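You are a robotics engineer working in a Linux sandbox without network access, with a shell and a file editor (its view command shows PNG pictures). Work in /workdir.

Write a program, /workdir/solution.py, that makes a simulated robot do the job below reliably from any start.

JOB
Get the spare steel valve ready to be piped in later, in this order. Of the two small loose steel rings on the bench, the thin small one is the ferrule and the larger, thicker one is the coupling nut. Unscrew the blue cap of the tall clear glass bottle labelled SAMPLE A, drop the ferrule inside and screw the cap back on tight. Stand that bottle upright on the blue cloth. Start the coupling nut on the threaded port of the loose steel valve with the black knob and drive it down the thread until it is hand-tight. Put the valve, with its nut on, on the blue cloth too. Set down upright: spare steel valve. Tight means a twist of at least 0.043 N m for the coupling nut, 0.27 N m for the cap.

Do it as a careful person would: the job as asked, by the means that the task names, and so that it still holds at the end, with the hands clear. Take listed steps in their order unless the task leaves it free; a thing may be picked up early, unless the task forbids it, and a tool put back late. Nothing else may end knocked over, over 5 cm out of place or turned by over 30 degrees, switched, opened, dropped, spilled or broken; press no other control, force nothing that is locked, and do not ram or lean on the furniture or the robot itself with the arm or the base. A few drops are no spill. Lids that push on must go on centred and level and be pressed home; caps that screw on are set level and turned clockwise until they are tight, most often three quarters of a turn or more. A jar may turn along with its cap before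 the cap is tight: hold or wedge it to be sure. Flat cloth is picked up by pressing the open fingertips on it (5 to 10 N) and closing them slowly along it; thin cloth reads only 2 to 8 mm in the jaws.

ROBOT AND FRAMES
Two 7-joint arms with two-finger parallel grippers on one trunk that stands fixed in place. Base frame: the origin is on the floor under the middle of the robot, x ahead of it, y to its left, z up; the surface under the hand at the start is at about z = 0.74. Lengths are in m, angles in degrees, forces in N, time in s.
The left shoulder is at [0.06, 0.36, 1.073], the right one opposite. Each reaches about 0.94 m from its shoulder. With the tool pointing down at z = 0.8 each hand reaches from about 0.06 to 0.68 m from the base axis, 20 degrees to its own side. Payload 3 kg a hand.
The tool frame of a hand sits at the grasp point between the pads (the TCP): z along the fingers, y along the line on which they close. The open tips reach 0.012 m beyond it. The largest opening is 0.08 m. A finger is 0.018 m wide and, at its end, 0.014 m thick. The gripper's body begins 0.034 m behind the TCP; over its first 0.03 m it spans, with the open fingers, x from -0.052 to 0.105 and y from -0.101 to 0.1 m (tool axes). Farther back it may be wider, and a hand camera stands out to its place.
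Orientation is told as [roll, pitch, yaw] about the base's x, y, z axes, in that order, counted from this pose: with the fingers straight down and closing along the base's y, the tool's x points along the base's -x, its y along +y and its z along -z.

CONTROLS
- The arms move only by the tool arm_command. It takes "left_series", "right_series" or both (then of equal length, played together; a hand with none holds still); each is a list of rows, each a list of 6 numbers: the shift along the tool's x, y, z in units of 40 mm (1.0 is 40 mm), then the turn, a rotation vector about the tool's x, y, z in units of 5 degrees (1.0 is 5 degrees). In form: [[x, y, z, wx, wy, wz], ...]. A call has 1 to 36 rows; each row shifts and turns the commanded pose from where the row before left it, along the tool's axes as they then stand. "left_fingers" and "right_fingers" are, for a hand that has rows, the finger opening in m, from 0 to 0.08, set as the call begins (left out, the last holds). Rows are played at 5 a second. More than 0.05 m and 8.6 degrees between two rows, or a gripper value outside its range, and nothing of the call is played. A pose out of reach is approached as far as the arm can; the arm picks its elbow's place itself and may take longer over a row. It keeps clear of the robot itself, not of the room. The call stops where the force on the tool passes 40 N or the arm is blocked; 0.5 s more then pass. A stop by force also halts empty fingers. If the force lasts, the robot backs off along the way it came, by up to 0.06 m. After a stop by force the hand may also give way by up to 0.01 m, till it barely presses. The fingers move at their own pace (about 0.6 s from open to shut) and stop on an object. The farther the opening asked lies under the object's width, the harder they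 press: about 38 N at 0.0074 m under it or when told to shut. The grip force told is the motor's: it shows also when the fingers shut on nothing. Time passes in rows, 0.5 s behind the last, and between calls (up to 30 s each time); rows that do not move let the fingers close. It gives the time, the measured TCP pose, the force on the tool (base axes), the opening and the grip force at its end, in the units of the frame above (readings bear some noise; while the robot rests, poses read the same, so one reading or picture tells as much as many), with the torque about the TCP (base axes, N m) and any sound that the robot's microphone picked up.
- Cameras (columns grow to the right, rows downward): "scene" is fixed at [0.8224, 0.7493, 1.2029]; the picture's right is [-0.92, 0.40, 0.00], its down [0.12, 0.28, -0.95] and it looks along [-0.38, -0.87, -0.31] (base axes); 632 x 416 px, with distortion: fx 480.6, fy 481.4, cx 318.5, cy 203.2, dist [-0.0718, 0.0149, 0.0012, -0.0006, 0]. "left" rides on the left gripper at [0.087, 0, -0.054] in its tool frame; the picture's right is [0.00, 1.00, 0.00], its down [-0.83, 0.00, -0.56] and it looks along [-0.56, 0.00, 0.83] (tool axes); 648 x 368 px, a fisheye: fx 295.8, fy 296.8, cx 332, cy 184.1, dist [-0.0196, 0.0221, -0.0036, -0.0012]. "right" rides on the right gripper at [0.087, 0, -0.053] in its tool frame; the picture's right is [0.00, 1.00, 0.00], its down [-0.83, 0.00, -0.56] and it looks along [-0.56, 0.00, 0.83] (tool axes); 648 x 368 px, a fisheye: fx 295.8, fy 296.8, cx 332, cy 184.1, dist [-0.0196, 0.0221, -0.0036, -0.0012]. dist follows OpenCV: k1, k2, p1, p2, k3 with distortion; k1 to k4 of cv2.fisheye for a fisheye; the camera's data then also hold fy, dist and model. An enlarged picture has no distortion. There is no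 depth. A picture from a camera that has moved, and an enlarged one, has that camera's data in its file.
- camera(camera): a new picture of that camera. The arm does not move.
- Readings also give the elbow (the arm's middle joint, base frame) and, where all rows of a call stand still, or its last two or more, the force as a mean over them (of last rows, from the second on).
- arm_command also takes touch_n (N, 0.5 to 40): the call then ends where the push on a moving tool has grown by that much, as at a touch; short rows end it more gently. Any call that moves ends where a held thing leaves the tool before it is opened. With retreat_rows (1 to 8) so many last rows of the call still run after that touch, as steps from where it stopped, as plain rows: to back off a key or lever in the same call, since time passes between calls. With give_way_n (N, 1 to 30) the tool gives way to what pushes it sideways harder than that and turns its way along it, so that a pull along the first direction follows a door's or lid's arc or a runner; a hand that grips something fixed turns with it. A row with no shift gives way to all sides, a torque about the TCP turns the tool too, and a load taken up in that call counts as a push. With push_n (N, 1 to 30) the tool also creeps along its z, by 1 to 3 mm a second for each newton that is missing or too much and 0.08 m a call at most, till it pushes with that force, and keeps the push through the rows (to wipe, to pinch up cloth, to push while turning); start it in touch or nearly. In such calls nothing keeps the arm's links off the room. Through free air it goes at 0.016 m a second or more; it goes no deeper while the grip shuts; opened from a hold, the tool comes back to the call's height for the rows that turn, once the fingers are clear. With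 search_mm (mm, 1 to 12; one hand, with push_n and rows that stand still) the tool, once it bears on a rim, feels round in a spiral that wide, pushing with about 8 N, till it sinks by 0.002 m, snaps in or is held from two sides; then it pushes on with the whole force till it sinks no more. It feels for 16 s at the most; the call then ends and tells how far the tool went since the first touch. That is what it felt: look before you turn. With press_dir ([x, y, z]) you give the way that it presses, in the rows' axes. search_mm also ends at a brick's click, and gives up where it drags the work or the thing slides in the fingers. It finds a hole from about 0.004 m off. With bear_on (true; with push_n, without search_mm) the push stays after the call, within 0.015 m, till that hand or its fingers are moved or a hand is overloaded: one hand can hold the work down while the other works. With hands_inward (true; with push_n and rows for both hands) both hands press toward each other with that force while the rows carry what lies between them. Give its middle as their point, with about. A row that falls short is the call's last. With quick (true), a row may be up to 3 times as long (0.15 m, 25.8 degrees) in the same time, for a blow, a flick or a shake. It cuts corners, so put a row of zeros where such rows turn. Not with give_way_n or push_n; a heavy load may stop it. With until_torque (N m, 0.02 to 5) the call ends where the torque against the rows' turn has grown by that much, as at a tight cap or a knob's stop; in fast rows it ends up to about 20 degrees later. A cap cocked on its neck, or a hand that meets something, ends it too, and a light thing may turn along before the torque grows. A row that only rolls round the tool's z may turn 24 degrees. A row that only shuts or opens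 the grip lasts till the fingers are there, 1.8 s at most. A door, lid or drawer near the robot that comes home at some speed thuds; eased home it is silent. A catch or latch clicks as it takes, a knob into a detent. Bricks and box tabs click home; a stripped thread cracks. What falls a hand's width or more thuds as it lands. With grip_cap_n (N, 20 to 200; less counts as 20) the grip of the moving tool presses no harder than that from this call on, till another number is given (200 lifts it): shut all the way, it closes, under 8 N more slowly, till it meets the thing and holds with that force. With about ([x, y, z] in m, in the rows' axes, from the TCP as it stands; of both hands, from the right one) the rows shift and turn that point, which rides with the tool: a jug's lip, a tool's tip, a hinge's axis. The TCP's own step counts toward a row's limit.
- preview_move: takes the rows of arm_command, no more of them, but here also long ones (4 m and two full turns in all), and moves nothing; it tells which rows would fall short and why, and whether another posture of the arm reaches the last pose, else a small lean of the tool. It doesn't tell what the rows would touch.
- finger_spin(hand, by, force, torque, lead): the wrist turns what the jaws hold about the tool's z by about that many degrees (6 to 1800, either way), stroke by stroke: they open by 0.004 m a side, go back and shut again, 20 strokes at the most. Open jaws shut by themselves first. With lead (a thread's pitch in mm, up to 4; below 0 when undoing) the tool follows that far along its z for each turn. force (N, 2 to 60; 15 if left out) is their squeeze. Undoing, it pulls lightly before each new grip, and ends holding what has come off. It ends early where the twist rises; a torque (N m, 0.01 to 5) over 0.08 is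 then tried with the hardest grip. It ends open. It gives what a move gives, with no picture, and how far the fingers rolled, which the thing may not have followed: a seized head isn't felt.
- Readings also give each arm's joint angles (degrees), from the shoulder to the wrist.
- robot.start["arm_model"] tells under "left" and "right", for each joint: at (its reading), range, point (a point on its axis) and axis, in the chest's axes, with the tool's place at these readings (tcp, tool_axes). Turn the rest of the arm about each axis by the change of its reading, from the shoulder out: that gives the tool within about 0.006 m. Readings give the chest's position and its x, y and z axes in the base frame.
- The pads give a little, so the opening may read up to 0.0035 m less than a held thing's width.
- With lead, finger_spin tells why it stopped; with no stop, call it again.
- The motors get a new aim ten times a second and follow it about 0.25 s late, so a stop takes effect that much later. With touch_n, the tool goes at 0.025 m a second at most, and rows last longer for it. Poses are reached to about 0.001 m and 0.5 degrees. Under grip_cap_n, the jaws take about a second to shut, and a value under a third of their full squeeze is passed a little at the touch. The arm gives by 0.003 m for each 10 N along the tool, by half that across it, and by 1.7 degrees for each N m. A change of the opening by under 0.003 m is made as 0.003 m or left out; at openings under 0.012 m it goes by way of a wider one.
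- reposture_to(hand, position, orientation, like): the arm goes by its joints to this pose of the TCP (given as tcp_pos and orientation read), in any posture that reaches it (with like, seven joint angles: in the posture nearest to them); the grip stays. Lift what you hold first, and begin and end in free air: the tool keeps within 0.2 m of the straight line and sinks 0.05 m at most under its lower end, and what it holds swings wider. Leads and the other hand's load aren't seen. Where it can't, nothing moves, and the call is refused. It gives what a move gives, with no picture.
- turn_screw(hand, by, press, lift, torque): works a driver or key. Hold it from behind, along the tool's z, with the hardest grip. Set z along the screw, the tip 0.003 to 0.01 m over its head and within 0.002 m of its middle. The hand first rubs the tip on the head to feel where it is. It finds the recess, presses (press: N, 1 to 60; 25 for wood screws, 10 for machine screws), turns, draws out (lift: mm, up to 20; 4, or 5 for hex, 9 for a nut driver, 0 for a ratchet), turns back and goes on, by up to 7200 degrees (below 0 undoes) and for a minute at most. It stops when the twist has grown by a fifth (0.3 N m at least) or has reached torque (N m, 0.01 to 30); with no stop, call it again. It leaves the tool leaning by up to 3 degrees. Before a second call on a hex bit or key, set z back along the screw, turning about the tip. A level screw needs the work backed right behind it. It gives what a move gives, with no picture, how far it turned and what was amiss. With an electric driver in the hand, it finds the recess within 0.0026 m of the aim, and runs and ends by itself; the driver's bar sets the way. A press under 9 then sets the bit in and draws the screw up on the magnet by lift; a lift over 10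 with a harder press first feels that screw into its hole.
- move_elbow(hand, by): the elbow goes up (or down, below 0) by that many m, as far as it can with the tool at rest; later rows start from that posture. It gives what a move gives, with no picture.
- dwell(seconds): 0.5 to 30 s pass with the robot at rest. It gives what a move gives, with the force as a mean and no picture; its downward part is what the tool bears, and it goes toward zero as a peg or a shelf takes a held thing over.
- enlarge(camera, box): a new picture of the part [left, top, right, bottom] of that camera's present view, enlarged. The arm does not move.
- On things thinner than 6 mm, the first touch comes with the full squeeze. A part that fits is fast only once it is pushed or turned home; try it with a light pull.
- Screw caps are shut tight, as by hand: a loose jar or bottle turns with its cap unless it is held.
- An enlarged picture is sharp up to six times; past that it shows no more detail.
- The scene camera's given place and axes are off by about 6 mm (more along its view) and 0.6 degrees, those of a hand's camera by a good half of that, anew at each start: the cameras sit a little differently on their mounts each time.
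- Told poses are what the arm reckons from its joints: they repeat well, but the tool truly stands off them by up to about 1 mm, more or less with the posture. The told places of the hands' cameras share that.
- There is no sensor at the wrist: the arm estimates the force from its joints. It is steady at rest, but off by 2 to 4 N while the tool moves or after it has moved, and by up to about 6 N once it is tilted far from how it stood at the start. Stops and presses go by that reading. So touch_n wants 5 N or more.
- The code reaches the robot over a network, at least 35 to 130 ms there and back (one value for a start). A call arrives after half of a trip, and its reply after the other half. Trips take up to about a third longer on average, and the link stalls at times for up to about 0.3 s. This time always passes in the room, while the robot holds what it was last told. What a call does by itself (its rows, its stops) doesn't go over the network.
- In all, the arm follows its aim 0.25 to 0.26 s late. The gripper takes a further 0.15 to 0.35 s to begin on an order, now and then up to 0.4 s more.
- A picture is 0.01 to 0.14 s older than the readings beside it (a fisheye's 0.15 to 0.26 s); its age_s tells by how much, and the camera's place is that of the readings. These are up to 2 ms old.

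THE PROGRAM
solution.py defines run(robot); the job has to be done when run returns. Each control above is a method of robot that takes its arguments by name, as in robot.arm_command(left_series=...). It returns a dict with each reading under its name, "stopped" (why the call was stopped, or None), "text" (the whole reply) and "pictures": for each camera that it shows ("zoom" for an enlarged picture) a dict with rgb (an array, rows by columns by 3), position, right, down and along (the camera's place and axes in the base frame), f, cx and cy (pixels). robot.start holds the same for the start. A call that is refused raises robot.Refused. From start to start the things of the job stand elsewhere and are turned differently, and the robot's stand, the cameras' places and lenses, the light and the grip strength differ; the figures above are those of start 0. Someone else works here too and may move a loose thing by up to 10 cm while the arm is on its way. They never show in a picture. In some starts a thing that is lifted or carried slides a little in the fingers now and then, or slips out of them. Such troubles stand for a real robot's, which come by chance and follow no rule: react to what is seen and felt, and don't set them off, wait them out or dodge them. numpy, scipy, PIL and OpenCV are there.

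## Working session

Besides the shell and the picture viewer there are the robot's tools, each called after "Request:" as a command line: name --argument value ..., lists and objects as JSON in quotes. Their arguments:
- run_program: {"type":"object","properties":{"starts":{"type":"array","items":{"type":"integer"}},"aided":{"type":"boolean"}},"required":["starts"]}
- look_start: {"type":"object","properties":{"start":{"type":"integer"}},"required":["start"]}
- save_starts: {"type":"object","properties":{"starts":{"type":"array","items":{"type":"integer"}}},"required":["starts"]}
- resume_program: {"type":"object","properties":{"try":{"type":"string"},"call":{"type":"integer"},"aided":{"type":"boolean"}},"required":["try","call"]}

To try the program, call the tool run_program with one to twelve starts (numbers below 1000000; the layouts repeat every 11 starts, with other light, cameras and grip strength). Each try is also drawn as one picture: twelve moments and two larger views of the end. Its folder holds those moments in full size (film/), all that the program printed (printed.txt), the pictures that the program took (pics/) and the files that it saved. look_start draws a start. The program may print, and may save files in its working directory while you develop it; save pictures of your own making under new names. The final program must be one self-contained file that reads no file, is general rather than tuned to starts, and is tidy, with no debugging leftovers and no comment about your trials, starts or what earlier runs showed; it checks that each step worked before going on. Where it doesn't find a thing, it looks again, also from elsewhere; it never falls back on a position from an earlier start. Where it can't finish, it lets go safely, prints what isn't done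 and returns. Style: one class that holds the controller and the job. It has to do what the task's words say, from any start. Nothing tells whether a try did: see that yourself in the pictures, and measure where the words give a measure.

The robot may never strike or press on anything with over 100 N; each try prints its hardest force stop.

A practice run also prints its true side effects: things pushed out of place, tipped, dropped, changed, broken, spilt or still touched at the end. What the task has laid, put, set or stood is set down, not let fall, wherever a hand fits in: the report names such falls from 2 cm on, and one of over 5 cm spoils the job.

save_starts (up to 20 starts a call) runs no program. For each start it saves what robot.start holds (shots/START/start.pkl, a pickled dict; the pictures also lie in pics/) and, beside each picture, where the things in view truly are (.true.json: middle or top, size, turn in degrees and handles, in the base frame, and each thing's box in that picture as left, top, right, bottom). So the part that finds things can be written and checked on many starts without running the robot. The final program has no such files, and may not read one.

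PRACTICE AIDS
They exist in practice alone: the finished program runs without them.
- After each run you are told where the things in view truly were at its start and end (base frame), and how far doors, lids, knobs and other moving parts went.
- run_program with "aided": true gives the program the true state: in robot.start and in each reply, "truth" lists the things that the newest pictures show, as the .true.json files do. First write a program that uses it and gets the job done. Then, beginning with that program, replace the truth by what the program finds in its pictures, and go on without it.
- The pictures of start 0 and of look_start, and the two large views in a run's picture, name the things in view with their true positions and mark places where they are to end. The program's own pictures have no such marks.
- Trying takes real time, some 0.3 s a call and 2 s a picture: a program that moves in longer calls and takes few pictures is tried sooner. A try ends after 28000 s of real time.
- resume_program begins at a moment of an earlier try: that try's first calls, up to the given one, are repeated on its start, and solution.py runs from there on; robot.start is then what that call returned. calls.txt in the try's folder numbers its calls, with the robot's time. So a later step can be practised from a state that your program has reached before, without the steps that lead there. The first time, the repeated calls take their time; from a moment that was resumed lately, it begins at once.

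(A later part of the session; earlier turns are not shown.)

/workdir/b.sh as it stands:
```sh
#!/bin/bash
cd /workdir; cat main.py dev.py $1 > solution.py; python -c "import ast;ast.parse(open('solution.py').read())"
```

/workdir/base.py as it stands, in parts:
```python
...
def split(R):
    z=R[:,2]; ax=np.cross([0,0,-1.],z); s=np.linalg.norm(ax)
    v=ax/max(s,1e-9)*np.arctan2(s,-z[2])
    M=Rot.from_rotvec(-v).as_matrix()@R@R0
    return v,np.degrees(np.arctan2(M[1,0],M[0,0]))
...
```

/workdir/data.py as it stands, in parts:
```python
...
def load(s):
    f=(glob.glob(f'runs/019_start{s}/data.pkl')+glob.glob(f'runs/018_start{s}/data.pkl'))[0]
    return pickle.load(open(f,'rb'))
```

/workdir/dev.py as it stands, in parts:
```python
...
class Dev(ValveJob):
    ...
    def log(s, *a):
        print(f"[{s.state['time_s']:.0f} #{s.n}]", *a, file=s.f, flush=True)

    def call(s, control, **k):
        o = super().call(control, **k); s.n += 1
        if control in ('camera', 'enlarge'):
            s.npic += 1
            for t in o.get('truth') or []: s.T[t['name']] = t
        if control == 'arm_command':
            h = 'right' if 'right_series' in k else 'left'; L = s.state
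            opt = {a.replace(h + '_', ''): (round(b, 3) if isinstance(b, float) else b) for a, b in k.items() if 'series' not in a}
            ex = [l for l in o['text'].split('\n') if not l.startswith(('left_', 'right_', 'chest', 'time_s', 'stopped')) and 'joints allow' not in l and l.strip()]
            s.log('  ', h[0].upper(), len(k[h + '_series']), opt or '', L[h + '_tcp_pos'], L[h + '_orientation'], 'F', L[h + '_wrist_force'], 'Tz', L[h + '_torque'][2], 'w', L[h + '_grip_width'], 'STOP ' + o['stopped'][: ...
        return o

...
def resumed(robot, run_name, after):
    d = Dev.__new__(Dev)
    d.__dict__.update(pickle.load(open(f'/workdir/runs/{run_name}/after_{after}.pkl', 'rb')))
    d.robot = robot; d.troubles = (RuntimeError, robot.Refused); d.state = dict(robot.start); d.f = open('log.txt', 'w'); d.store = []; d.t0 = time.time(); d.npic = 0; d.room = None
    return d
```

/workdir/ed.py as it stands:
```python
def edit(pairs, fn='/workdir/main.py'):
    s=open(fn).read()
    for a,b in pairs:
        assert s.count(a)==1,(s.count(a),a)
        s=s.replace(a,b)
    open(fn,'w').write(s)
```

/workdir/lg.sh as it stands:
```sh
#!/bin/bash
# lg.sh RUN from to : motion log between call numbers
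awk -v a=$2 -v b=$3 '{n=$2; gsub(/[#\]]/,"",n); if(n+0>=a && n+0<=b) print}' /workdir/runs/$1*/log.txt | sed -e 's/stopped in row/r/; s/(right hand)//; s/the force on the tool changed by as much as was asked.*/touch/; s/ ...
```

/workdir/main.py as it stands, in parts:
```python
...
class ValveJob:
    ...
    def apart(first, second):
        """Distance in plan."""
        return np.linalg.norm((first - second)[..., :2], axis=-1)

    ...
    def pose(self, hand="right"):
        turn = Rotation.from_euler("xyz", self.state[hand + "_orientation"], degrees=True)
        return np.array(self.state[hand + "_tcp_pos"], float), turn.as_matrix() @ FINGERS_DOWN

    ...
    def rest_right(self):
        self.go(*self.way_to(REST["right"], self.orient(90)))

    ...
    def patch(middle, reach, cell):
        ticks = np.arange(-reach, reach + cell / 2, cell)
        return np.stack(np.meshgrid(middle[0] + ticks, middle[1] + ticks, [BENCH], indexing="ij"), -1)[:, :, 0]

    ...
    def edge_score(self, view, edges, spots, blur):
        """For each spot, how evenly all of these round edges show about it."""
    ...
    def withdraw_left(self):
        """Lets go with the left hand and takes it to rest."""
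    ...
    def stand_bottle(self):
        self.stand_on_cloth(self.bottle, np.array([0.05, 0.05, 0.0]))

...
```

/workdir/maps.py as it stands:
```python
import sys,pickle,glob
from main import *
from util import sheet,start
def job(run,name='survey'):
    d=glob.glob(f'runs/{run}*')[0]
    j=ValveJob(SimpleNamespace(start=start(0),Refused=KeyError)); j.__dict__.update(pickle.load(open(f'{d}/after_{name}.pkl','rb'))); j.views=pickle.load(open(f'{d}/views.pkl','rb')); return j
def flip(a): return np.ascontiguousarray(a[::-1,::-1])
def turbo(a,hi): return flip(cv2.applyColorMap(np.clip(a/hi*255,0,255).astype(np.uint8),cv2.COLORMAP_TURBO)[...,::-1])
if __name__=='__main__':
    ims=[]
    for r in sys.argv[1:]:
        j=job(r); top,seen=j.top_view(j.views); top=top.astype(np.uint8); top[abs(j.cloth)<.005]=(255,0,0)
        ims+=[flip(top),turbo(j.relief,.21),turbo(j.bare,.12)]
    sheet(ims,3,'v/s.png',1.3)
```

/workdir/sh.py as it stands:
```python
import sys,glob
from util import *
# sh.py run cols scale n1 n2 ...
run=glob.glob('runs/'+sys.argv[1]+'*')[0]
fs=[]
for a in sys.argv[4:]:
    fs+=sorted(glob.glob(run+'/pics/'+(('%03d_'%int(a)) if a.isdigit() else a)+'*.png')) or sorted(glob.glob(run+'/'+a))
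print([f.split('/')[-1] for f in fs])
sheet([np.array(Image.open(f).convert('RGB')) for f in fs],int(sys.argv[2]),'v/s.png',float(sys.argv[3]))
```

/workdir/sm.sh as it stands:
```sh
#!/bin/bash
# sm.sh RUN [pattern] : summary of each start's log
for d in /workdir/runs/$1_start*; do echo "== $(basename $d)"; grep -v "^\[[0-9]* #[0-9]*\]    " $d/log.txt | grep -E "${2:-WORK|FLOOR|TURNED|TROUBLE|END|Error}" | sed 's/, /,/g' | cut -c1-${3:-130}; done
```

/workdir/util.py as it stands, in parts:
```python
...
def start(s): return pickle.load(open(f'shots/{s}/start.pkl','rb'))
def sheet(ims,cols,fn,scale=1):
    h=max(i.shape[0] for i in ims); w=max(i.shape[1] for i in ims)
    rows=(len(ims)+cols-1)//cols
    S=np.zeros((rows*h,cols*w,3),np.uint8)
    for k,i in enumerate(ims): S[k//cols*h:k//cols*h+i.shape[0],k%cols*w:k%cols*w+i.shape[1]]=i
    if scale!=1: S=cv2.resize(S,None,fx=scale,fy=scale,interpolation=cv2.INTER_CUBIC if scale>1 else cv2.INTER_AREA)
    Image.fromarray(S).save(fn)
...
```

```bash
cd /workdir && ./lg.sh 026_start31 126 150 200 | head -30; echo; ./lg.sh 026_start31 215 261 230 | head -50
```

```text
[248 #126]    R 6 {'touch_n': 5} [0.7088,-0.3338,0.7531] [0.2,0.0,-87.7] F [-1.1,-0.7,0.4] Tz 0.1 w 0.052 STOP r 5 : touch
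[249 #127]    R 1  [0.7081,-0.3346,0.7542] [0.2,0.0,-87.7] F [-0.5,-0.1,-1.0] Tz 0.04 w 0.052  
[250 #128]    R 3 {'fingers': 0.0} [0.7081,-0.3346,0.7541] [0.2,0.0,-87.7] F [-0.3,-0.1,-1.0] Tz 0.04 w 0.0236  
[251 #130] INHAND pick ferrule pic 24 (array([ 2.6,-0. ,10.1]),'tilt',0) 0.0236
[256 #131]    R 17  [0.7083,-0.3348,0.8375] [-0.5,-0.1,-87.8] F [-0.4,0.0,-0.6] Tz -0.08 w 0.0236  
[260 #132]    R 36  [0.6228,-0.2607,0.7658] [-0.1,-0.3,-14.8] F [0.4,-0.4,-0.1] Tz 0.0 w 0.0 STOP r 19 : the held thing left the tool; 
[260 #132] TROUBLE drop_ferrule RuntimeError('the right hand was held up (r 19 : the held thing left the tool; 
[264 #134]    R 3 {'fingers': 0.05} [0.6227,-0.2608,0.766] [0.0,-0.3,-14.8] F [0.3,-0.7,0.0] Tz -0.05 w 0.0497  
[265 #135]    R 4  [0.6222,-0.2611,0.8151] [0.0,-0.3,-14.8] F [-1.5,-0.5,-0.7] Tz -0.07 w 0.0497  
[265 #135] STEP drop_ferrule 489
[270 #136]    R 24 {'fingers': 0.08} [0.4792,-0.1388,0.9436] [0.2,0.0,106.3] F [-1.0,-0.8,0.6] Tz 0.09 w 0.0797  
[272 #138] SIGHT bottle pic 25 [0.57] [ 0.4788 -0.1405] moved [-0.1 -0.7] true ([0.478,-0.142,0.808],0)
[274 #140]    R 7  [0.4648,-0.0772,0.9454] [0.2,19.9,106.0] F [-1.3,0.9,-0.7] Tz 0.0 w 0.0797  
[275 #141]    R 1  [0.4657,-0.0786,0.9453] [-0.1,20.2,105.9] F [-1.2,0.6,-1.7] Tz 0.05 w 0.0797  
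[276 #143] FLOOR 0
[276 #144] GRASP ferrule (array([ 0.623,-0.261, 0.754]),'turn',90,'lean',0,'short',0.0,'crowd',0.0)
[280 #145]    R 14 {'fingers': 0.08} [0.6227,-0.2609,0.8228] [-0.1,-0.2,100.2] F [-2.4,-1.1,-0.5] Tz 0.0 w 0.0797  
[281 #147] SIGHT ferrule pic 27 [0.86,0.22] [ 0.6377 -0.2732] moved [ 15.  -12.5] true ([0.637,-0.273,0.744],0)
[281 #148] GRASP ferrule (array([ 0.638,-0.273, 0.753]),'turn',60,'lean',0,'short',0.0,'crowd',0.0)
[285 #149]    R 15 {'fingers': 0.08} [0.6381,-0.2724,0.8235] [0.0,0.1,68.5] F [-0.5,-0.2,-0.1] Tz 0.05 w 0.0797  

[437 #215]    L 25 {'fingers': 0.08} [0.3512,0.4513,1.1494] [-0.3,0.0,-0.3] F [-0.4,-1.2,1.7] Tz 0.07 w 0.08  
[437 #216] GRASP bottle (array([ 0.478,-0.138, 0.874]),'turn',90,'lean',0,'short',0.0,'crowd',0.0)
[439 #217]    R 6 {'fingers': 0.08} [0.4777,-0.1377,0.9441] [0.0,0.1,118.1] F [-1.3,-0.7,0.0] Tz 0.09 w 0.08  
[440 #219] SIGHT bottle pic 36 [0.61] [ 0.4771 -0.1385] moved [-0.5 -0.8] true ([0.478,-0.14,0.808],0)
[444 #220]    R 8 {'touch_n': 8,'fingers': 0.075} [0.4774,-0.1384,0.8805] [0.0,0.1,118.1] F [-1.0,-0.4,0.0] Tz 0.11 w 0.075  
[445 #221]    R 2  [0.4768,-0.1387,0.8733] [0.2,-0.3,118.0] F [-1.2,-0.8,-0.6] Tz 0.05 w 0.075  
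[447 #222]    R 3 {'fingers': 0.0} [0.4769,-0.1384,0.8734] [0.2,-0.4,118.0] F [-1.1,-0.5,-0.5] Tz -0.01 w 0.0466  
[448 #224] INHAND pick bottle pic 37 (array([ 2.4,-0.4,65.4]),'tilt',0) 0.0466
[448 #224] PLACE bottle [0.468 0.104] 109 1.1
[451 #225]    R 3  [0.477,-0.1388,0.886] [0.0,0.1,118.1] F [-1.1,-1.1,-3.7] Tz -0.06 w 0.0466  
[456 #226]    R 19  [0.47,0.1027,0.8855] [-0.2,0.0,108.5] F [-1.4,-0.3,-4.4] Tz -0.04 w 0.0466  
[457 #228] INHAND carry bottle pic 38 (array([ 1.9,-0.2,64.5]),'tilt',1) 0.0466
[459 #229]    R 11 {'touch_n': 5} [0.4705,0.102,0.8745] [-0.1,-0.1,108.0] F [-0.3,0.4,-2.4] Tz 0.09 w 0.0465  right hand out of reach,approached as far as the arm can: row 7 (row 7: joint 1 at its end (1 is at the shoulder); short
[459 #229] TROUBLE stand_bottle RuntimeError('the bottle found nothing to stand on')
[462 #231]    R 4  [0.4704,0.1017,0.8857] [-0.1,0.0,108.0] F [-1.1,-0.1,-4.6] Tz -0.16 w 0.0465  
[462 #231] PLACE bottle [0.468 0.236] 116 1.3
[464 #232]    R 1  [0.4703,0.1018,0.8857] [-0.1,0.0,108.0] F [-1.2,-0.1,-4.5] Tz -0.17 w 0.0465  
[465 #233]    R 11  [0.4703,0.1019,0.8857] [-0.1,-0.1,108.0] F [-1.1,0.0,-4.6] Tz -0.16 w 0.0465  right hand out of reach,approached as far as the arm can: row 1 (row 1: joint 1 at its end (1 is at the shoulder); short by 0.013 m 
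[466 #234]    R 7  [0.4703,0.1019,0.8857] [-0.1,-0.1,108.0] F [-1.1,0.0,-4.7] Tz -0.17 w 0.0465  right hand out of reach,approached as far as the arm can: row 1 (row 1: joint 1 at its end (1 is at the shoulder); short by 0.019 m a
[466 #235]    R 7  [0.4703,0.1019,0.8857] [-0.1,-0.1,108.0] F [-1.2,0.0,-4.6] Tz -0.17 w 0.0465  right hand out of reach,approached as far as the arm can: row 1 (row 1: joint 1 at its end (1 is at the shoulder); short by 0.019 m a
[470 #237]    R 4  [0.4705,0.1023,0.898] [-0.1,-0.1,108.0] F [-0.4,-0.5,-3.8] Tz -0.07 w 0.0465  
[470 #237] PLACE bottle [0.468 0.236] 116 1.1
[472 #238]    R 1  [0.4706,0.1023,0.8982] [-0.2,-0.1,108.0] F [0.5,-0.3,-3.2] Tz -0.02 w 0.0465  
[472 #239]    R 11  [0.4707,0.1021,0.8983] [-0.1,0.0,108.0] F [0.4,-0.4,-3.2] Tz -0.02 w 0.0465  right hand out of reach,approached as far as the arm can: row 1 (row 1: joint 1 at its end (1 is at the shoulder); short by 0.018 m a
[473 #240]    R 7  [0.4707,0.1021,0.8983] [-0.1,-0.1,108.0] F [0.5,-0.4,-3.3] Tz -0.02 w 0.0465  right hand out of reach,approached as far as the arm can: row 1 (row 1: joint 1 at its end (1 is at the shoulder); short by 0.019 m a
[474 #241]    R 7  [0.4707,0.1021,0.8983] [-0.1,-0.1,108.0] F [0.5,-0.4,-3.3] Tz -0.02 w 0.0465  right hand out of reach,approached as far as the arm can: row 1 (row 1: joint 1 at its end (1 is at the shoulder); short by 0.019 m a
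[477 #243]    R 4  [0.4709,0.1022,0.9101] [-0.2,0.0,108.0] F [-0.6,-0.5,-3.6] Tz -0.13 w 0.0465  
[477 #243] PLACE bottle [0.468 0.236] 116 1.3
[479 #244]    R 1  [0.4709,0.1025,0.9103] [0.2,0.2,108.0] F [-0.7,-0.3,-3.4] Tz -0.06 w 0.0465  
[480 #245]    R 12  [0.4709,0.1023,0.9102] [0.2,0.2,108.0] F [-0.8,-0.5,-3.3] Tz -0.07 w 0.0465  right hand out of reach,approached as far as the arm can: row 1 (row 1: joint 1 at its end (1 is at the shoulder); short by 0.012 m a
[481 #246]    R 7  [0.4709,0.1023,0.9102] [0.2,0.2,108.0] F [-0.8,-0.4,-3.2] Tz -0.07 w 0.0465  right hand out of reach,approached as far as the arm can: row 1 (row 1: joint 1 at its end (1 is at the shoulder); short by 0.019 m an
[482 #247]    R 7  [0.4709,0.1023,0.9102] [0.2,0.2,108.0] F [-0.8,-0.4,-3.2] Tz -0.07 w 0.0465  right hand out of reach,approached as far as the arm can: row 1 (row 1: joint 1 at its end (1 is at the shoulder); short by 0.019 m an
[485 #249]    R 4  [0.4708,0.1018,0.9221] [0.3,0.2,108.0] F [-1.5,-0.3,-4.4] Tz -0.07 w 0.0465  
[485 #249] PLACE bottle [0.468 0.236] 116 1.5
[487 #250]    R 1  [0.4709,0.1019,0.9225] [-0.2,-0.1,108.0] F [-1.5,-0.8,-4.2] Tz 0.01 w 0.0465  
[488 #251]    R 13  [0.4706,0.103,0.9203] [-0.1,-0.1,108.0] F [-1.0,-1.2,-3.4] Tz 0.01 w 0.0465  right hand out of reach,approached as far as the arm can: row 1 (row 1: joint 1 at its end (1 is at the shoulder); short by 0.009 m a
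[489 #252]    R 7  [0.4704,0.1031,0.9203] [-0.1,-0.1,108.0] F [-1.3,-0.9,-3.4] Tz 0.02 w 0.0465  right hand out of reach,approached as far as the arm can: row 1 (row 1: joint 1 at its end (1 is at the shoulder); short by 0.02 m an
[490 #253]    R 7  [0.4704,0.1031,0.9203] [-0.1,-0.1,108.0] F [-1.2,-0.9,-3.3] Tz 0.01 w 0.0465  right hand out of reach,approached as far as the arm can: row 1 (row 1: joint 1 at its end (1 is at the shoulder); short by 0.02 m an
[493 #255]    R 4  [0.4704,0.1031,0.9316] [-0.1,-0.1,108.0] F [-1.3,-0.3,-3.5] Tz -0.16 w 0.0465  
[493 #255] PLACE bottle [0.468 0.236] 116 1.4
[495 #256]    R 1  [0.4705,0.1032,0.9318] [-0.1,-0.1,108.0] F [-1.6,-0.7,-3.1] Tz -0.1 w 0.0465  
[496 #257]    R 13  [0.4705,0.1032,0.932] [-0.1,-0.1,108.0] F [-1.7,-0.8,-2.8] Tz -0.11 w 0.0465  right hand out of reach,approached as far as the arm can: row 1 (row 1: joint 1 at its end (1 is at the shoulder); short by 0.012 m 
[496 #258]    R 8  [0.4705,0.1032,0.932] [-0.1,-0.1,108.0] F [-1.7,-0.7,-3.0] Tz -0.1 w 0.0465  right hand out of reach,approached as far as the arm can: row 1 (row 1: joint 1 at its end (1 is at the shoulder); short by 0.018 m an
[497 #259]    R 8  [0.4705,0.1032,0.932] [-0.1,-0.1,108.0] F [-1.6,-0.8,-2.8] Tz -0.1 w 0.0465  right hand out of reach,approached as far as the arm can: row 1 (row 1: joint 1 at its end (1 is at the shoulder); short by 0.018 m an
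[501 #260]    R 15  [0.4518,-0.3602,1.1004] [0.2,-0.1,90.0] F [-2.1,-0.4,-4.1] Tz 0.01 w 0.0465  
[502 #261]    L 1 {'fingers': 0.08} [0.3493,0.4501,1.1494] [0.4,0.1,-0.1] F [-1.2,-0.3,2.6] Tz 0.06 w 0.08  
[502 #261] END 1033
```

```bash
cd /workdir && ./lg.sh 026_start32 331 350 170 | head -24; ./lg.sh 026_start24 297 300 200; ./sm.sh 026 "WORK|FLOOR|TURNED" 200 | sed -e 's/\[[0-9]* #[0-9]*\] //; s/L0.*heading/h/' | tr '\n' ' ' | sed 's/==/\n/g'; grep -c "NOT REACHED" runs/026*/log.txt | tr '\n' ' '; python sh.py 026_start30 3 1 '*zoom' >/dev/null; ls runs/026_start30/pics | tail -12 | grep png
```

```text
[602 #331]    R 6 {'touch_n': 5} [0.7928,-0.2093,0.7536] [0.0,0.2,116.5] F [-0.7,0.0,2.9] Tz 0.09 w 0.0599 STOP r 6 : touch
[603 #332]    R 1  [0.7919,-0.2097,0.7546] [-0.5,-0.3,116.5] F [0.1,-0.6,1.9] Tz -0.03 w 0.0599  
[605 #333]    R 3 {'fingers': 0.0} [0.7923,-0.2102,0.7548] [-0.2,-0.2,116.5] F [0.3,-0.2,1.9] Tz 0.0 w 0.0326  
[606 #335] INHAND pick nut pic 60 (array([-2.5, 0.2, 6.8]),'tilt',0) 0.0326
[608 #336]    R 3  [0.7918,-0.2102,0.7669] [-0.2,-0.3,116.5] F [-0.2,-0.5,1.5] Tz -0.19 w 0.0326  
[610 #337]    R 33  [0.7126,-0.1947,0.7675] [0.1,0.3,116.0] F [0.4,0.8,3.5] Tz -0.01 w 0.0 STOP r 7 : the held thing left the tool; 
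[610 #337] TROUBLE fit_nut RuntimeError('the right hand was held up (r 7 : the held thing left the tool; 
[614 #339]    R 3 {'fingers': 0.05} [0.7131,-0.1943,0.7675] [0.2,0.3,116.0] F [0.5,-0.3,2.1] Tz -0.06 w 0.0502  
[615 #340]    R 4  [0.7119,-0.1955,0.8171] [0.2,0.3,116.0] F [0.9,0.4,1.4] Tz -0.07 w 0.0502  
[615 #340] STEP fit_nut 1084
[615 #341] GRASP nut (array([ 0.713,-0.195, 0.755]),'turn',90,'lean',0,'short',0.0,'crowd',0.0)
[618 #342]    R 12 {'fingers': 0.08} [0.7131,-0.1937,0.8256] [0.0,-0.2,104.3] F [1.3,0.1,1.6] Tz -0.09 w 0.0799  
[620 #344] SIGHT nut pic 61 [0.69] [ 0.695  -0.2119] moved [-17.6 -17.1] true ([0.695,-0.211,0.748],0)
[620 #345] GRASP nut (array([ 0.695,-0.212, 0.755]),'turn',60,'lean',0,'short',0.0,'crowd',0.0)
[624 #346]    R 15 {'fingers': 0.08} [0.6956,-0.2122,0.8247] [-0.4,0.0,72.9] F [0.0,0.2,1.7] Tz 0.04 w 0.0799  
[625 #348] SIGHT nut pic 62 [0.63] [ 0.6939 -0.2122] moved [-1.2 -0.3] true ([0.695,-0.211,0.748],0)
[628 #349]    R 7 {'touch_n': 8,'fingers': 0.06} [0.6935,-0.2124,0.7613] [-0.1,-0.1,73.3] F [1.3,0.4,3.6] Tz 0.25 w 0.0599  
[630 #350]    R 7 {'touch_n': 5} [0.6941,-0.2123,0.7534] [-0.1,-0.1,73.3] F [0.8,-0.3,3.8] Tz 0.07 w 0.0599 STOP r 7 : touch
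[521 #297] SIGHT nut pic 54 [0.76] [ 0.7923 -0.1972] moved [-0.1 -0. ] true ([0.792,-0.197,0.748],0)
[524 #298]    R 8 {'touch_n': 8,'fingers': 0.06} [0.7924,-0.1967,0.7606] [0.1,-0.1,102.7] F [-1.2,1.3,0.8] Tz 0.11 w 0.0599  
[526 #299]    R 6 {'touch_n': 5} [0.7929,-0.1977,0.7526] [-0.1,0.2,102.2] F [-1.1,1.1,3.4] Tz 0.1 w 0.0599  
[526 #299] TROUBLE fit_nut RuntimeError('the fingers did not come down beside the nut')

 026_start22 WORK bottle [ 0.48 -0.04] h -68 crowd 0.0 FLOOR 1474 TURNED cap 432 WORK valve [ 0.42 -0.1 ] h -66 crowd 0.0 TURNED nut 556 
 026_start23 WORK bottle [ 0.42 -0.1 ] h -76 crowd 0.0 FLOOR 1313 TURNED cap 430 WORK valve [ 0.4  -0.28] h -86 crowd 0.0 TURNED nut 544 
 026_start24 WORK bottle [ 0.44 -0.1 ] h -84 crowd 0.0 FLOOR 1654 TURNED cap 426 WORK valve [ 0.4  -0.28] h -86 crowd 0.0 TURNED nut 549 
 026_start25 WORK bottle [ 0.46 -0.2 ] h -88 crowd 0.0 FLOOR 1319 TURNED cap 426 WORK valve [ 0.42 -0.38] h -88 crowd 0.0 TURNED nut 529 
 026_start26 WORK bottle [ 0.44 -0.1 ] h -74 crowd 0.0 FLOOR 1244 TURNED cap 431 WORK valve [ 0.4  -0.28] h -86 crowd 0.0 TURNED nut 534 
 026_start27 WORK bottle [ 0.44 -0.1 ] h -74 crowd 0.0 FLOOR 1464 TURNED cap 428 WORK valve [ 0.4  -0.28] h -86 crowd 0.0 TURNED nut 525 
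 026_start28 WORK bottle [ 0.58 -0.16] h -59 crowd 0.51 WORK bottle [ 0.48 -0.24] h -79 crowd 0.0 FLOOR 1463 TURNED cap 430 WORK valve [ 0.42 -0.44] h -90 crowd 0.0 TURNED nut 563 
 026_start29 WORK bottle [ 0.44 -0.1 ] h -74 crowd 0.0 FLOOR 1337 TURNED cap 435 WORK valve [ 0.4  -0.28] h -86 crowd 0.0 TURNED nut 531 
 026_start30 WORK bottle [ 0.46 -0.04] h -69 crowd 0.0 FLOOR 1094 TURNED cap 424 
 026_start31 WORK bottle [ 0.48 -0.14] h -74 crowd 0.0 FLOOR 0 FLOOR 1437 TURNED cap 434 
 026_start32 WORK bottle [ 0.52 -0.1 ] h -69 crowd 0.0 FLOOR 1350 TURNED cap 428 WORK valve [ 0.44 -0.14] h -67 crowd 0.0 TURNED nut 534 runs/026_start22/log.txt:5 runs/026_start23/log.txt:1 runs/026_start24/log.txt:0 runs/026_start25/log.txt:0 runs/026_start26/log.txt:1 runs/026_start27/log.txt:0 runs/026_start28/log.txt:0 runs/026_start29/log.txt:1 runs/026_start30/log.txt:3 runs/026_start31/log.txt:0 runs/026_start32/log.txt:0 273_zoom.png
280_right.png
284_right.png
288_zoom.png
296_zoom.png
303_zoom.png
```

```bash
cd /workdir && python - <<'E'
from ed import edit
edit([("'w', L[h + '_grip_width'], 'STOP '", "'w', L[h + '_grip_width'], 'q', np.round(L[h + '_joint angles']).astype(int).tolist(), 'STOP '")],'/workdir/dev.py')
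E
python -c "
from util import *
print([k for k in start(0).keys()])"; grep DUMP runs/026_start31/log.txt; cat > x1.py <<'E'

def run(robot):
    d = resumed(robot, '026_start31', 'close_bottle')
    d.log('q', d.state['right_joint angles'], d.state['right_elbow'])
    d.withdraw_left()
    d.rest_right()
    d.log('q', d.state['right_joint angles'], d.state['right_elbow'])
    p, R = d.pose()
    o = d.call('reposture_to', hand='right', position=p.tolist(), orientation=d.state['right_orientation'], like=[0, -25, 0, 130, 0, 75, -90])
    d.log(o['text'])
    o = d.call('reposture_to', hand='right', position=p.tolist(), orientation=d.state['right_orientation'], like=[0, -25, 0, 130, 0, 75, -90])
    d.log(o['text'][:100])
    d.stand_bottle()
E
./b.sh x1.py
```

```text
['stopped', 'text', 'time_s', 'left_tcp_pos', 'left_orientation', 'left_wrist_force', 'left_torque', 'left_grip_width', 'left_gripper_force', 'left_joint angles', 'left_elbow', 'right_tcp_pos', 'right_orientation', 'right_wrist_force', 'right_torque', 'right_grip_width', 'right_gripper_force', 'right_joint angles', 'right_elbow', 'chest position', 'chest axes', 'pictures', 'arm_model']
[45 #41] DUMP survey
[83 #46] DUMP fetch_ferrule
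[146 #81] DUMP hold_bottle
[205 #106] DUMP open_bottle
[223 #113] DUMP park_cap
[313 #167] DUMP drop_ferrule
[425 #211] DUMP close_bottle
```

```bash
cd /workdir && python sh.py 026_start30 4 0.8 258 273 288 284
```

```text
['258_zoom.png', '273_zoom.png', '288_zoom.png', '284_right.png']
```

View /workdir/v/s.png

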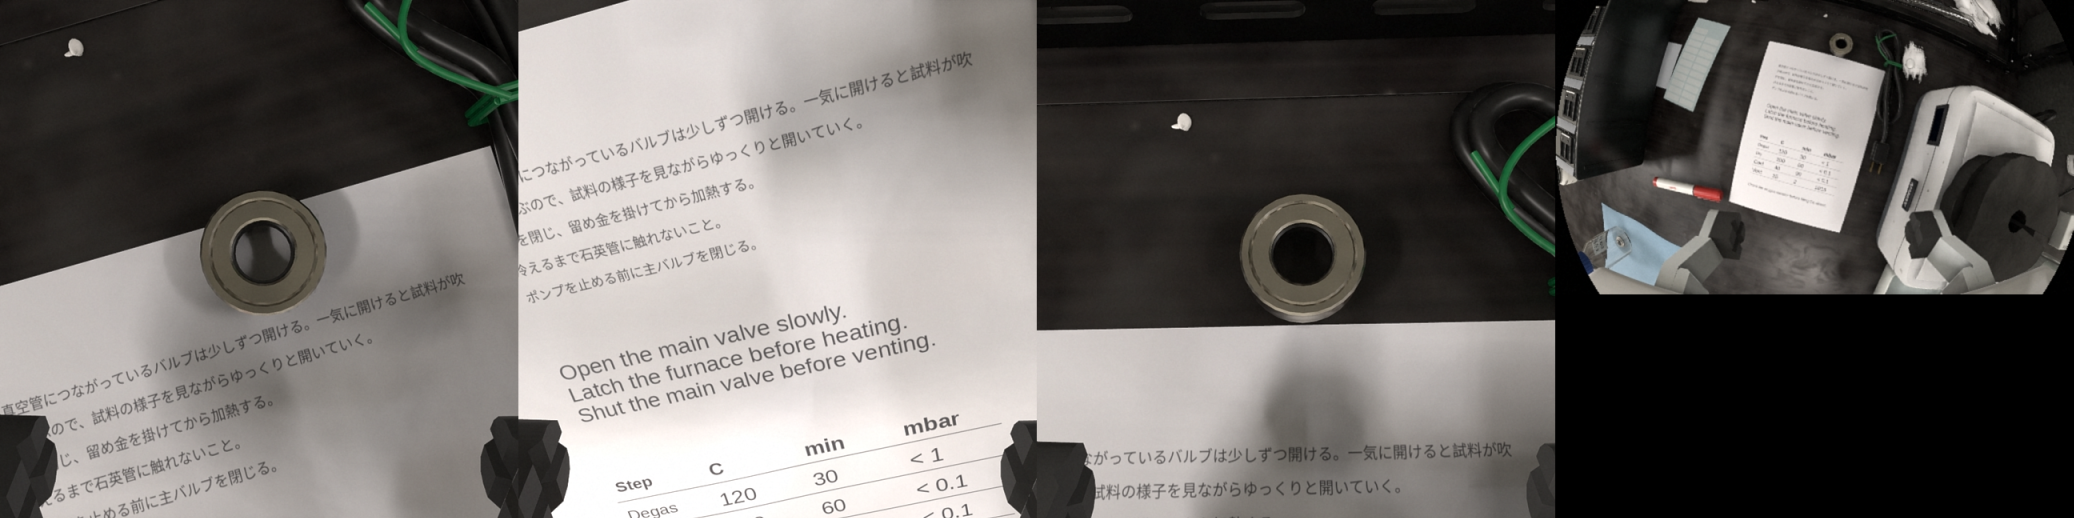

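Request:
resume_program --try "026_start31" --call 211 --aided true

```text
start 31: the program ran to its end; ended at 485 s after 36 calls; force stops 0; side effects: none; picture: runs/027_start31/film.png
truly, at the start (base frame, m): lab bottle middle [0.54, -0.239, 0.808], turned 30.0 degrees; steel ferrule middle [0.707, -0.332, 0.744], turned -38.0 degrees; wiping cloth middle [0.417, 0.048, 0.741], its own corners [[0.294, 0.174, 0.741], [0.29, -0.065, 0.741], [0.531, -0.072, 0.741], [0.536, 0.167, 0.741]], 100% lying open; spare angle valve middle [0.348, -0.418, 0.79], turned -37.0 degrees; cap middle [0.54, -0.239, 0.869], turned 30.0 degrees; front organiser lid middle [0.697, 0.177, 0.896], turned to -0.0 degrees (shut 0.0, open 100.0); second organiser lid middle [0.754, 0.177, 0.896], turned to -0.0 degrees (shut 0.0, open 100.0); spare valve knob middle [0.303, -0.387, 0.764], turned to -0.0 degrees (shut 0.0, open 180.0); marker pen middle [0.655, -0.075, 0.749], turned -82.0 degrees; lid middle [0.59, 0.26, 0.829], turned -90.0 degrees
truly, at the end (base frame, m): lab bottle middle [0.468, 0.102, 0.809], turned 20.0 degrees; steel ferrule middle [0.469, 0.102, 0.75], turned 30.0 degrees; wiping cloth middle [0.417, 0.048, 0.741], its own corners [[0.294, 0.174, 0.741], [0.29, -0.065, 0.741], [0.531, -0.072, 0.741], [0.536, 0.167, 0.741]], 100% lying open; spare angle valve middle [0.348, -0.418, 0.79], turned -37.0 degrees; cap middle [0.468, 0.102, 0.869], turned -27.0 degrees; lid middle [0.59, 0.26, 0.829], turned -90.0 degrees; front organiser lid middle [0.697, 0.177, 0.896], turned to -0.0 degrees (shut 0.0, open 100.0); silica sand jar middle [0.59, 0.26, 0.786], turned -90.0 degrees; marker pen middle [0.655, -0.075, 0.749],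 turned -82.0 degrees; second organiser lid middle [0.754, 0.177, 0.896], turned to -0.0 degrees (shut 0.0, open 100.0); lid middle [0.59, 0.34, 0.829], turned -90.0 degrees; silica gel jar middle [0.59, 0.34, 0.786], turned -90.0 degrees; flange clamp middle [0.798, 0.092, 0.836], turned -90.0 degrees; third organiser lid middle [0.811, 0.177, 0.896], turned to -0.0 degrees (shut 0.0, open 100.0); flange clamp middle [0.796, 0.18, 0.836], turned -90.0 degrees; black parts organiser middle [0.824, 0.177, 0.82], turned -90.0 degrees
truly, parts that move: front organiser lid turns from 0 (shut) to 100 (open) degrees: -0 at the start, -0 to -0 on the way, -0 at the end; second organiser lid turns from 0 (shut) to 100 (open) degrees: -0 at the start, -0 to -0 on the way, -0 at the end; spare valve knob turns from 0 (shut) to 180 (open) degrees: -0 at the start, -0 to -0 on the way, -0 at the end; ultrasonic cleaner lid turns from 0 (shut) to 100 (open) degrees: -0 at the start, -0 to -0 on the way, -0 at the end; ultrasonic cleaner start key slides from 0 (shut) to 2 (open) mm: -0 at the start, -0 to -0 on the way, -0 at the end; third organiser lid turns from 0 (shut) to 100 (open) degrees: -0 at the start, -0 to -0 on the way, -0 at the end; lower rod holder bolt turns from 0 (shut) to 360 (open) degrees: 0 at the start, 0 to 0 on the way, 0 at the end; lower rod holder slides from 0 (shut) to 170 (open) mm: 0 at the start, 0 to 0 on the way, 0 at the end
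```

```bash
cd /workdir && cut -c1-150 runs/027_start31/log.txt | sed -e 's/, /,/g; s/F \[[^]]*\] Tz [^ ]* //' | grep -v "^left_\|^chest" | head -50
```

```text
[425 #211] q [117.0,-42.9,-87.5,137.3,-52.9,58.7,-41.4] [0.2298,-0.5119,1.307]
[427 #212]    L 3 {'fingers': 0.08} [0.4766,-0.1337,0.797] [-2.2,88.0,102.3] w 0.08 q [60,47,-18,121,152,82,18]  
[429 #213]    L 8  [0.4583,-0.0726,0.7971] [9.7,88.0,115.8] w 0.08 q [58,43,-20,132,150,89,15]  
[432 #214]    L 9  [0.4508,-0.0441,0.9994] [-1.0,79.8,105.0] w 0.08 q [63,3,-26,143,134,54,25]  
[437 #215]    L 25 {'fingers': 0.08} [0.3494,0.4513,1.1484] [-0.1,-0.1,0.0] w 0.08 q [14,-52,-23,148,-18,83,2]  
[440 #216]    R 10  [0.4499,-0.3601,1.1003] [0.2,-0.1,90.0] w 0.08 q [73,-61,-56,139,-46,88,-50]  
[440 #216] q [73.0,-61.0,-55.5,139.2,-46.0,87.6,-49.6] [0.0511,-0.623,1.267]
[443 #217] time_s: 442.9
right_tcp_pos: [0.4499,-0.3597,1.0999]
right_orientation: [0.2,-0.2,89.9]
right_wrist_force: [-0.6,0.3,-0.2]
right_torque: [-0.04,-0.06,-0.08]
right_grip_width: 0.08
right_gripper_force: 0.0
right_joint angles: [5.5,-29.2,-5.0,143.2,-2.5,66.1,-87.8]
right_elbow: [-0.021,-0.3751,1.389]
[444 #218] time_s: 443.7
[445 #219]    L 1 {'fingers': 0.08} [0.3495,0.4496,1.1495] [0.0,0.0,0.0] w 0.08 q [14,-52,-23,148,-18,83,2]  
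[445 #220] GRASP bottle (array([ 0.478,-0.138, 0.874]),'turn',90,'lean',0,'short',0.0,'crowd',0.0)
[447 #221]    R 10 {'fingers': 0.08} [0.4776,-0.1382,0.9437] [-0.1,0.0,118.0] w 0.08 q [21,-2,7,141,0,40,-90]  
[449 #223] SIGHT bottle pic 1 [0.6] [ 0.4773 -0.1378] moved [-0.3 -0.1] true ([0.478,-0.14,0.808],0)
[452 #224]    R 8 {'touch_n': 8,'fingers': 0.075} [0.478,-0.1372,0.8807] [-0.1,0.0,118.0] w 0.075 q [21,7,7,143,-2
[453 #225]    R 2  [0.4772,-0.137,0.8738] [-0.1,0.0,118.0] w 0.075 q [21,8,7,143,-2,29,-88]  
[455 #226]    R 3 {'fingers': 0.0} [0.477,-0.1373,0.8738] [0.1,0.1,117.9] w 0.0465 q [21,8,7,143,-2,30,-88]  
[456 #228] INHAND pick bottle pic 2 (array([ 2.7, 0.3,65.8]),'tilt',0) 0.0464
[456 #228] PLACE bottle [0.468 0.104] 109 1.0
[458 #229]    R 3  [0.4766,-0.138,0.8855] [0.2,0.1,117.9] w 0.0464 q [21,6,7,143,-2,31,-89]  
[463 #230]    R 19  [0.4685,0.1048,0.8873] [-0.2,-0.2,108.6] w 0.0464 q [37,26,12,112,-8,42,-55]  
[464 #232] INHAND carry bottle pic 3 (array([ 3. , 0.7,66.3]),'tilt',0) 0.0464
[467 #233]    R 12 {'touch_n': 5} [0.4679,0.1048,0.8745] [-0.1,-0.2,108.6] w 0.0464 q [37,27,12,112,-8,41,-54]
[468 #234]    R 3 {'fingers': 0.075} [0.468,0.1048,0.8746] [-0.1,-0.2,108.6] w 0.0754 q [37,27,12,112,-8,41,-54
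[470 #235]    R 6  [0.4667,0.1045,0.9445] [0.2,0.0,109.1] w 0.0754 q [36,21,14,111,-6,49,-56]  
[470 #236] GRASP bottle (array([0.468,0.105,0.874]),'turn',90,'lean',0,'short',0.0,'crowd',0.0)
[473 #237]    R 8 {'fingers': 0.08} [0.4684,0.105,0.944] [0.0,0.0,138.4] w 0.08 q [32,21,18,111,-8,49,-84]  
[474 #239] SIGHT bottle pic 4 [0.47] [0.4669 0.1042] moved [-1.  -0.6] true ([0.468,0.102,0.809],0)
[478 #241]    R 17 {'fingers': 0.08} [0.42,0.0519,0.9892] [-0.1,29.9,68.9] w 0.08 q [43,22,10,98,-12,89,-12]  
[484 #245]    R 18 {'fingers': 0.08} [0.4203,0.0515,0.9903] [-0.1,30.0,148.9] w 0.08 q [41,6,16,125,-40,55,-67] 
```

```bash
cd /workdir && cat > ev.py <<'E'
import sys,glob,re,numpy as np
for d in sorted(glob.glob(f'runs/{sys.argv[1]}_start*')):
    out=[];last={};low={}
    for l in open(d+'/log.txt'):
        m=re.match(r'\[(\d+) #(\d+)\] (\w+) (.*)',l)
        if not m: continue
        t,n,k,r=m.groups()
        if k=='SIGHT':
            name=r.split()[0]; sc=eval(re.search(r'\[[^]]*\]',r).group())
            if 'None moved' in r: out.append(f'#{n} {name} unseen {sc}')
            else:
                low[name]=min(low.get(name,9),sc[0])
                mv=np.array(re.search(r'moved \[([^]]*)\]',r).group(1).split(),float)
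                if np.hypot(*mv)>8: out.append(f'#{n} {name} moved {mv}')
        if k=='INHAND' and 'array' in r:
            w,name=r.split()[:2]; v=np.array(eval(re.search(r'array\((\[[^]]*\])',r).group(1))); tilt=re.search(r"'tilt', (\w+)",r).group(1)
            if w=='carry' and name in last and (np.abs(v-last[name]).max()>2 or (tilt!='None' and int(tilt)>2)): out.append(f'#{n} {name} slid {(v-last[name]).round(1)} tilt {tilt}')
            last[name]=v
        if k=='TROUBLE': out.append(f'#{n} TROUBLE '+re.sub(r'RuntimeError|the right hand was held up|stopped in|\(right hand\)','',r)[:75])
        if k=='STRAIGHT': out.append(f'#{n} straighten')
    print(d[5:],' '.join(f'{a[0]}{b}' for a,b in low.items()),'; '.join(out))
E
python ev.py 026; python ev.py 024 | cut -c1-300; grep -E "STEP|KNOB|GRASP valve" runs/026_start27/log.txt | sed -n 10,30p | cut -c1-110; grep "NOT REA" runs/026_start22/log.txt | cut -c1-220
```

```text
026_start22 f0.37 b0.75 c0.91 n0.57 v0.27 #126 ferrule unseen [0.36]; #142 ferrule unseen [0.31]
026_start23 f0.45 b0.72 c0.88 n0.59 v0.22 #281 valve slid [ 1.6 -0.8  3.7] tilt 3
026_start24 f0.5 b0.72 c0.89 n0.74 v0.26 #299 TROUBLE fit_nut ('the fingers did not come down beside the nut')
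026_start25 f0.44 b0.75 c0.89 n0.6 v0.34 
026_start26 f0.43 b0.7 c0.9 n0.73 v0.33 #134 ferrule slid [-3.1 -0.8  0.7] tilt 0
026_start27 f0.38 b0.67 c0.86 n0.67 v0.2 #252 valve unseen [0.19]; #268 valve unseen [0.18]; #272 valve unseen [0.05]; #276 valve unseen [0.07]
026_start28 f0.36 b0.69 v0.24 c0.86 n0.64 #45 ferrule unseen [0.34]; #61 ferrule unseen [0.33]; #65 ferrule unseen [0.05]
026_start29 f0.41 b0.69 c0.9 n0.72 v0.32 
026_start30 f0.43 b0.68 c0.8 n0.82 #230 TROUBLE fetch_nut (' ( row 5 : the held thing left the tool; the commanded pose is ; #237 nut unseen [0.05]; #251 TROUBLE fetch_nut ('the nut is out of reach'); #258 TROUBLE fetch_nut ('the nut is out of reach'); #265 TROUBLE fetch_nut ('the nut is out of reach')
026_start31 f0.55 b0.53 c0.67 #132 TROUBLE drop_ferrule (' ( row 19 : the held thing left the tool; the commanded pose; #147 ferrule moved [ 15.  -12.5]; #229 TROUBLE stand_bottle ('the bottle found nothing to stand on')
026_start32 f0.4 b0.64 c0.82 n0.63 v0.2 #261 valve unseen [0.19]; #337 TROUBLE fit_nut (' ( row 7 : the held thing left the tool; the commanded pose is no; #344 nut moved [-17.6 -17.1]
024_start12 b0.76 f0.48 c0.83 v0.22 n0.79 #375 TROUBLE stand_valve ('the valve is not well on the cloth')
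024_start13 b0.69 #110 TROUBLE drop_ferrule ('the right hand fell short'); #117 TROUBLE drop_ferrule ('the right hand fell short'); #124 TROUBLE drop_ferrule ('the right hand fell short'); #131 TROUBLE drop_ferrule ('the right hand fell short')
024_start14 b0.7 f0.51 c0.9 v0.51 #234 TROUBLE hold_valve ('there is no room to work on the valve'); #260 TROUBLE hold_valve ('there is no room to work on the valve'); #286 TROUBLE hold_valve ('there is no room to work on the valve'); #312 TROUBLE hold_valve ('there is no room to work on the valve')
024_start17 b0.75 #65 TROUBLE hold_bottle ('there is no room to work on the bottle'); #90 TROUBLE hold_bottle ('there is no room to work on the bottle'); #115 TROUBLE hold_bottle ('there is no room to work on the bottle'); #140 TROUBLE hold_bottle ('there is no room to work on the bottle')
024_start20 b0.65 f0.56 c0.88 v0.24 n0.5 #381 TROUBLE stand_valve ('the valve is not well on the cloth')
024_start21 b0.72 f0.43 c0.72 v0.23 n0.81 #259 TROUBLE fit_nut ('the jaws missed the nut'); #265 nut moved [23.9 -1.1]; #313 TROUBLE fit_nut ('the nut is not to be found within reach'); #362 TROUBLE fit_nut ('the nut is not to be found within reach'); #411 TROUBLE fit_nut ('the nut is not to be foun
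[410 #239] STEP hold_valve 785
[410 #240] GRASP valve (array([ 0.384, -0.407,  0.838]), 'turn', 30, 'lean', 8, 'short', 0.0, 'crowd', 0.0)
[425 #248] KNOB pic 42 7 14
[425 #249] GRASP valve (array([ 0.384, -0.408,  0.838]), 'turn', 30, 'lean', 8, 'short', 0.0, 'crowd', 0.0)
[443 #265] GRASP valve (array([ 0.385, -0.41 ,  0.838]), 'turn', 30, 'lean', 8, 'short', 0.0, 'crowd', 0.0)
[451 #269] GRASP valve (array([ 0.295, -0.255,  0.838]), 'turn', 30, 'lean', 26, 'short', 0.0, 'crowd', 0.0)
[456 #273] GRASP valve (array([ 0.427, -0.399,  0.838]), 'turn', 60, 'lean', 0, 'short', 0.0, 'crowd', 0.0)
[501 #317] GRASP valve (array([ 0.384, -0.407,  0.838]), 'turn', 30, 'lean', 8, 'short', 0.0, 'crowd', 0.0)
[538 #335] KNOB pic 63 30 35
[538 #336] GRASP valve (array([ 0.399, -0.28 ,  0.838]), 'turn', 75, 'lean', 0, 'short', 0.0, 'crowd', 0.0)
[565 #354] KNOB pic 67 -16 -16
[592 #367] STEP fit_nut 1011
[713 #431] STEP stand_valve 1260
[725 #436] GRASP valve (array([ 0.398, -0.28 ,  0.842]), 'turn', 90, 'lean', 0, 'short', 0.0, 'crowd', 0.0)
[750 #452] GRASP valve (array([0.312, 0.069, 0.842]), 'turn', 15, 'lean', 0, 'short', 0.0, 'crowd', 0.0)
[762 #463] STEP finish 1332
[219 #115] NOT REACHED right [0.457 0.017 0.952] .01 m and 3.0 degrees; no clear posture reaches the last pose from here; it does with the tool turned by [14.0, 6.0, 0.0] degrees about the base axes)
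[219 #117] NOT REACHED right [ 0.423 -0.016  0.952] 28 m and 0.0 degrees; no clear posture reaches the last pose from here; it does with the tool turned by [13.0, -5.0, 5.0] degrees about the base axes)
[233 #127] NOT REACHED right [ 0.764 -0.209  0.99 ] 2 m and 3.0 degrees; no clear posture reaches the last pose from here; it does with the tool turned by [16.0, -25.0, 0.0] degrees about the base axes)
[271 #151] NOT REACHED right [0.42 0.06 1.07] uld fall short: row 4, 5 (row 4: the arm would meet the other arm; short by 0.065 m and 5.0 degrees; no clear posture reaches the last pose from here)
[344 #199] NOT REACHED right [0.457 0.017 0.952]  would fall short: row 2 (row 2: the arm would meet the other arm; short by 0.011 m and 3.0 degrees; another posture of the arm reaches the last pose)
```

```bash
cd /workdir && cat > t7.py <<'E'
from maps import *
import re
ims={'ferrule2':[],'valve3':[]}
for run in ('026_start22','026_start27','026_start28','026_start32','026_start23'):
    j=job(run); st=pickle.load(open(f'runs/{run}/store.pkl','rb'))
    for tag,pt,v in st:
        if tag in ims:
            part=j.ferrule if tag[0]=='f' else j.valve
            spots=j.patch(pt,.05,.0005); sc=j.edge_score(v,part.edges,spots,1.0)*(j.apart(spots,pt)<.025)
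            pk=np.unravel_index(sc.argmax(),sc.shape)
            each=[round(float(j.edge_score(v,[e],spots,1.0)[pk]),2) for e in part.edges]
            if .1<sc.max()<(.4 if tag[0]=='f' else .25):
                im=cv2.resize(v.rgb,(400,400))[80:320,80:320].copy(); cv2.putText(im,f'{run[-2:]} {sc.max():.2f} {each}',(2,14),0,.42,(255,0,0),1); ims[tag].append(im)
sheet(ims['ferrule2'][:5]+ims['valve3'][:10],5,'v/s.png',1.1)
E
python t7.py
```

```text
(no output)
```

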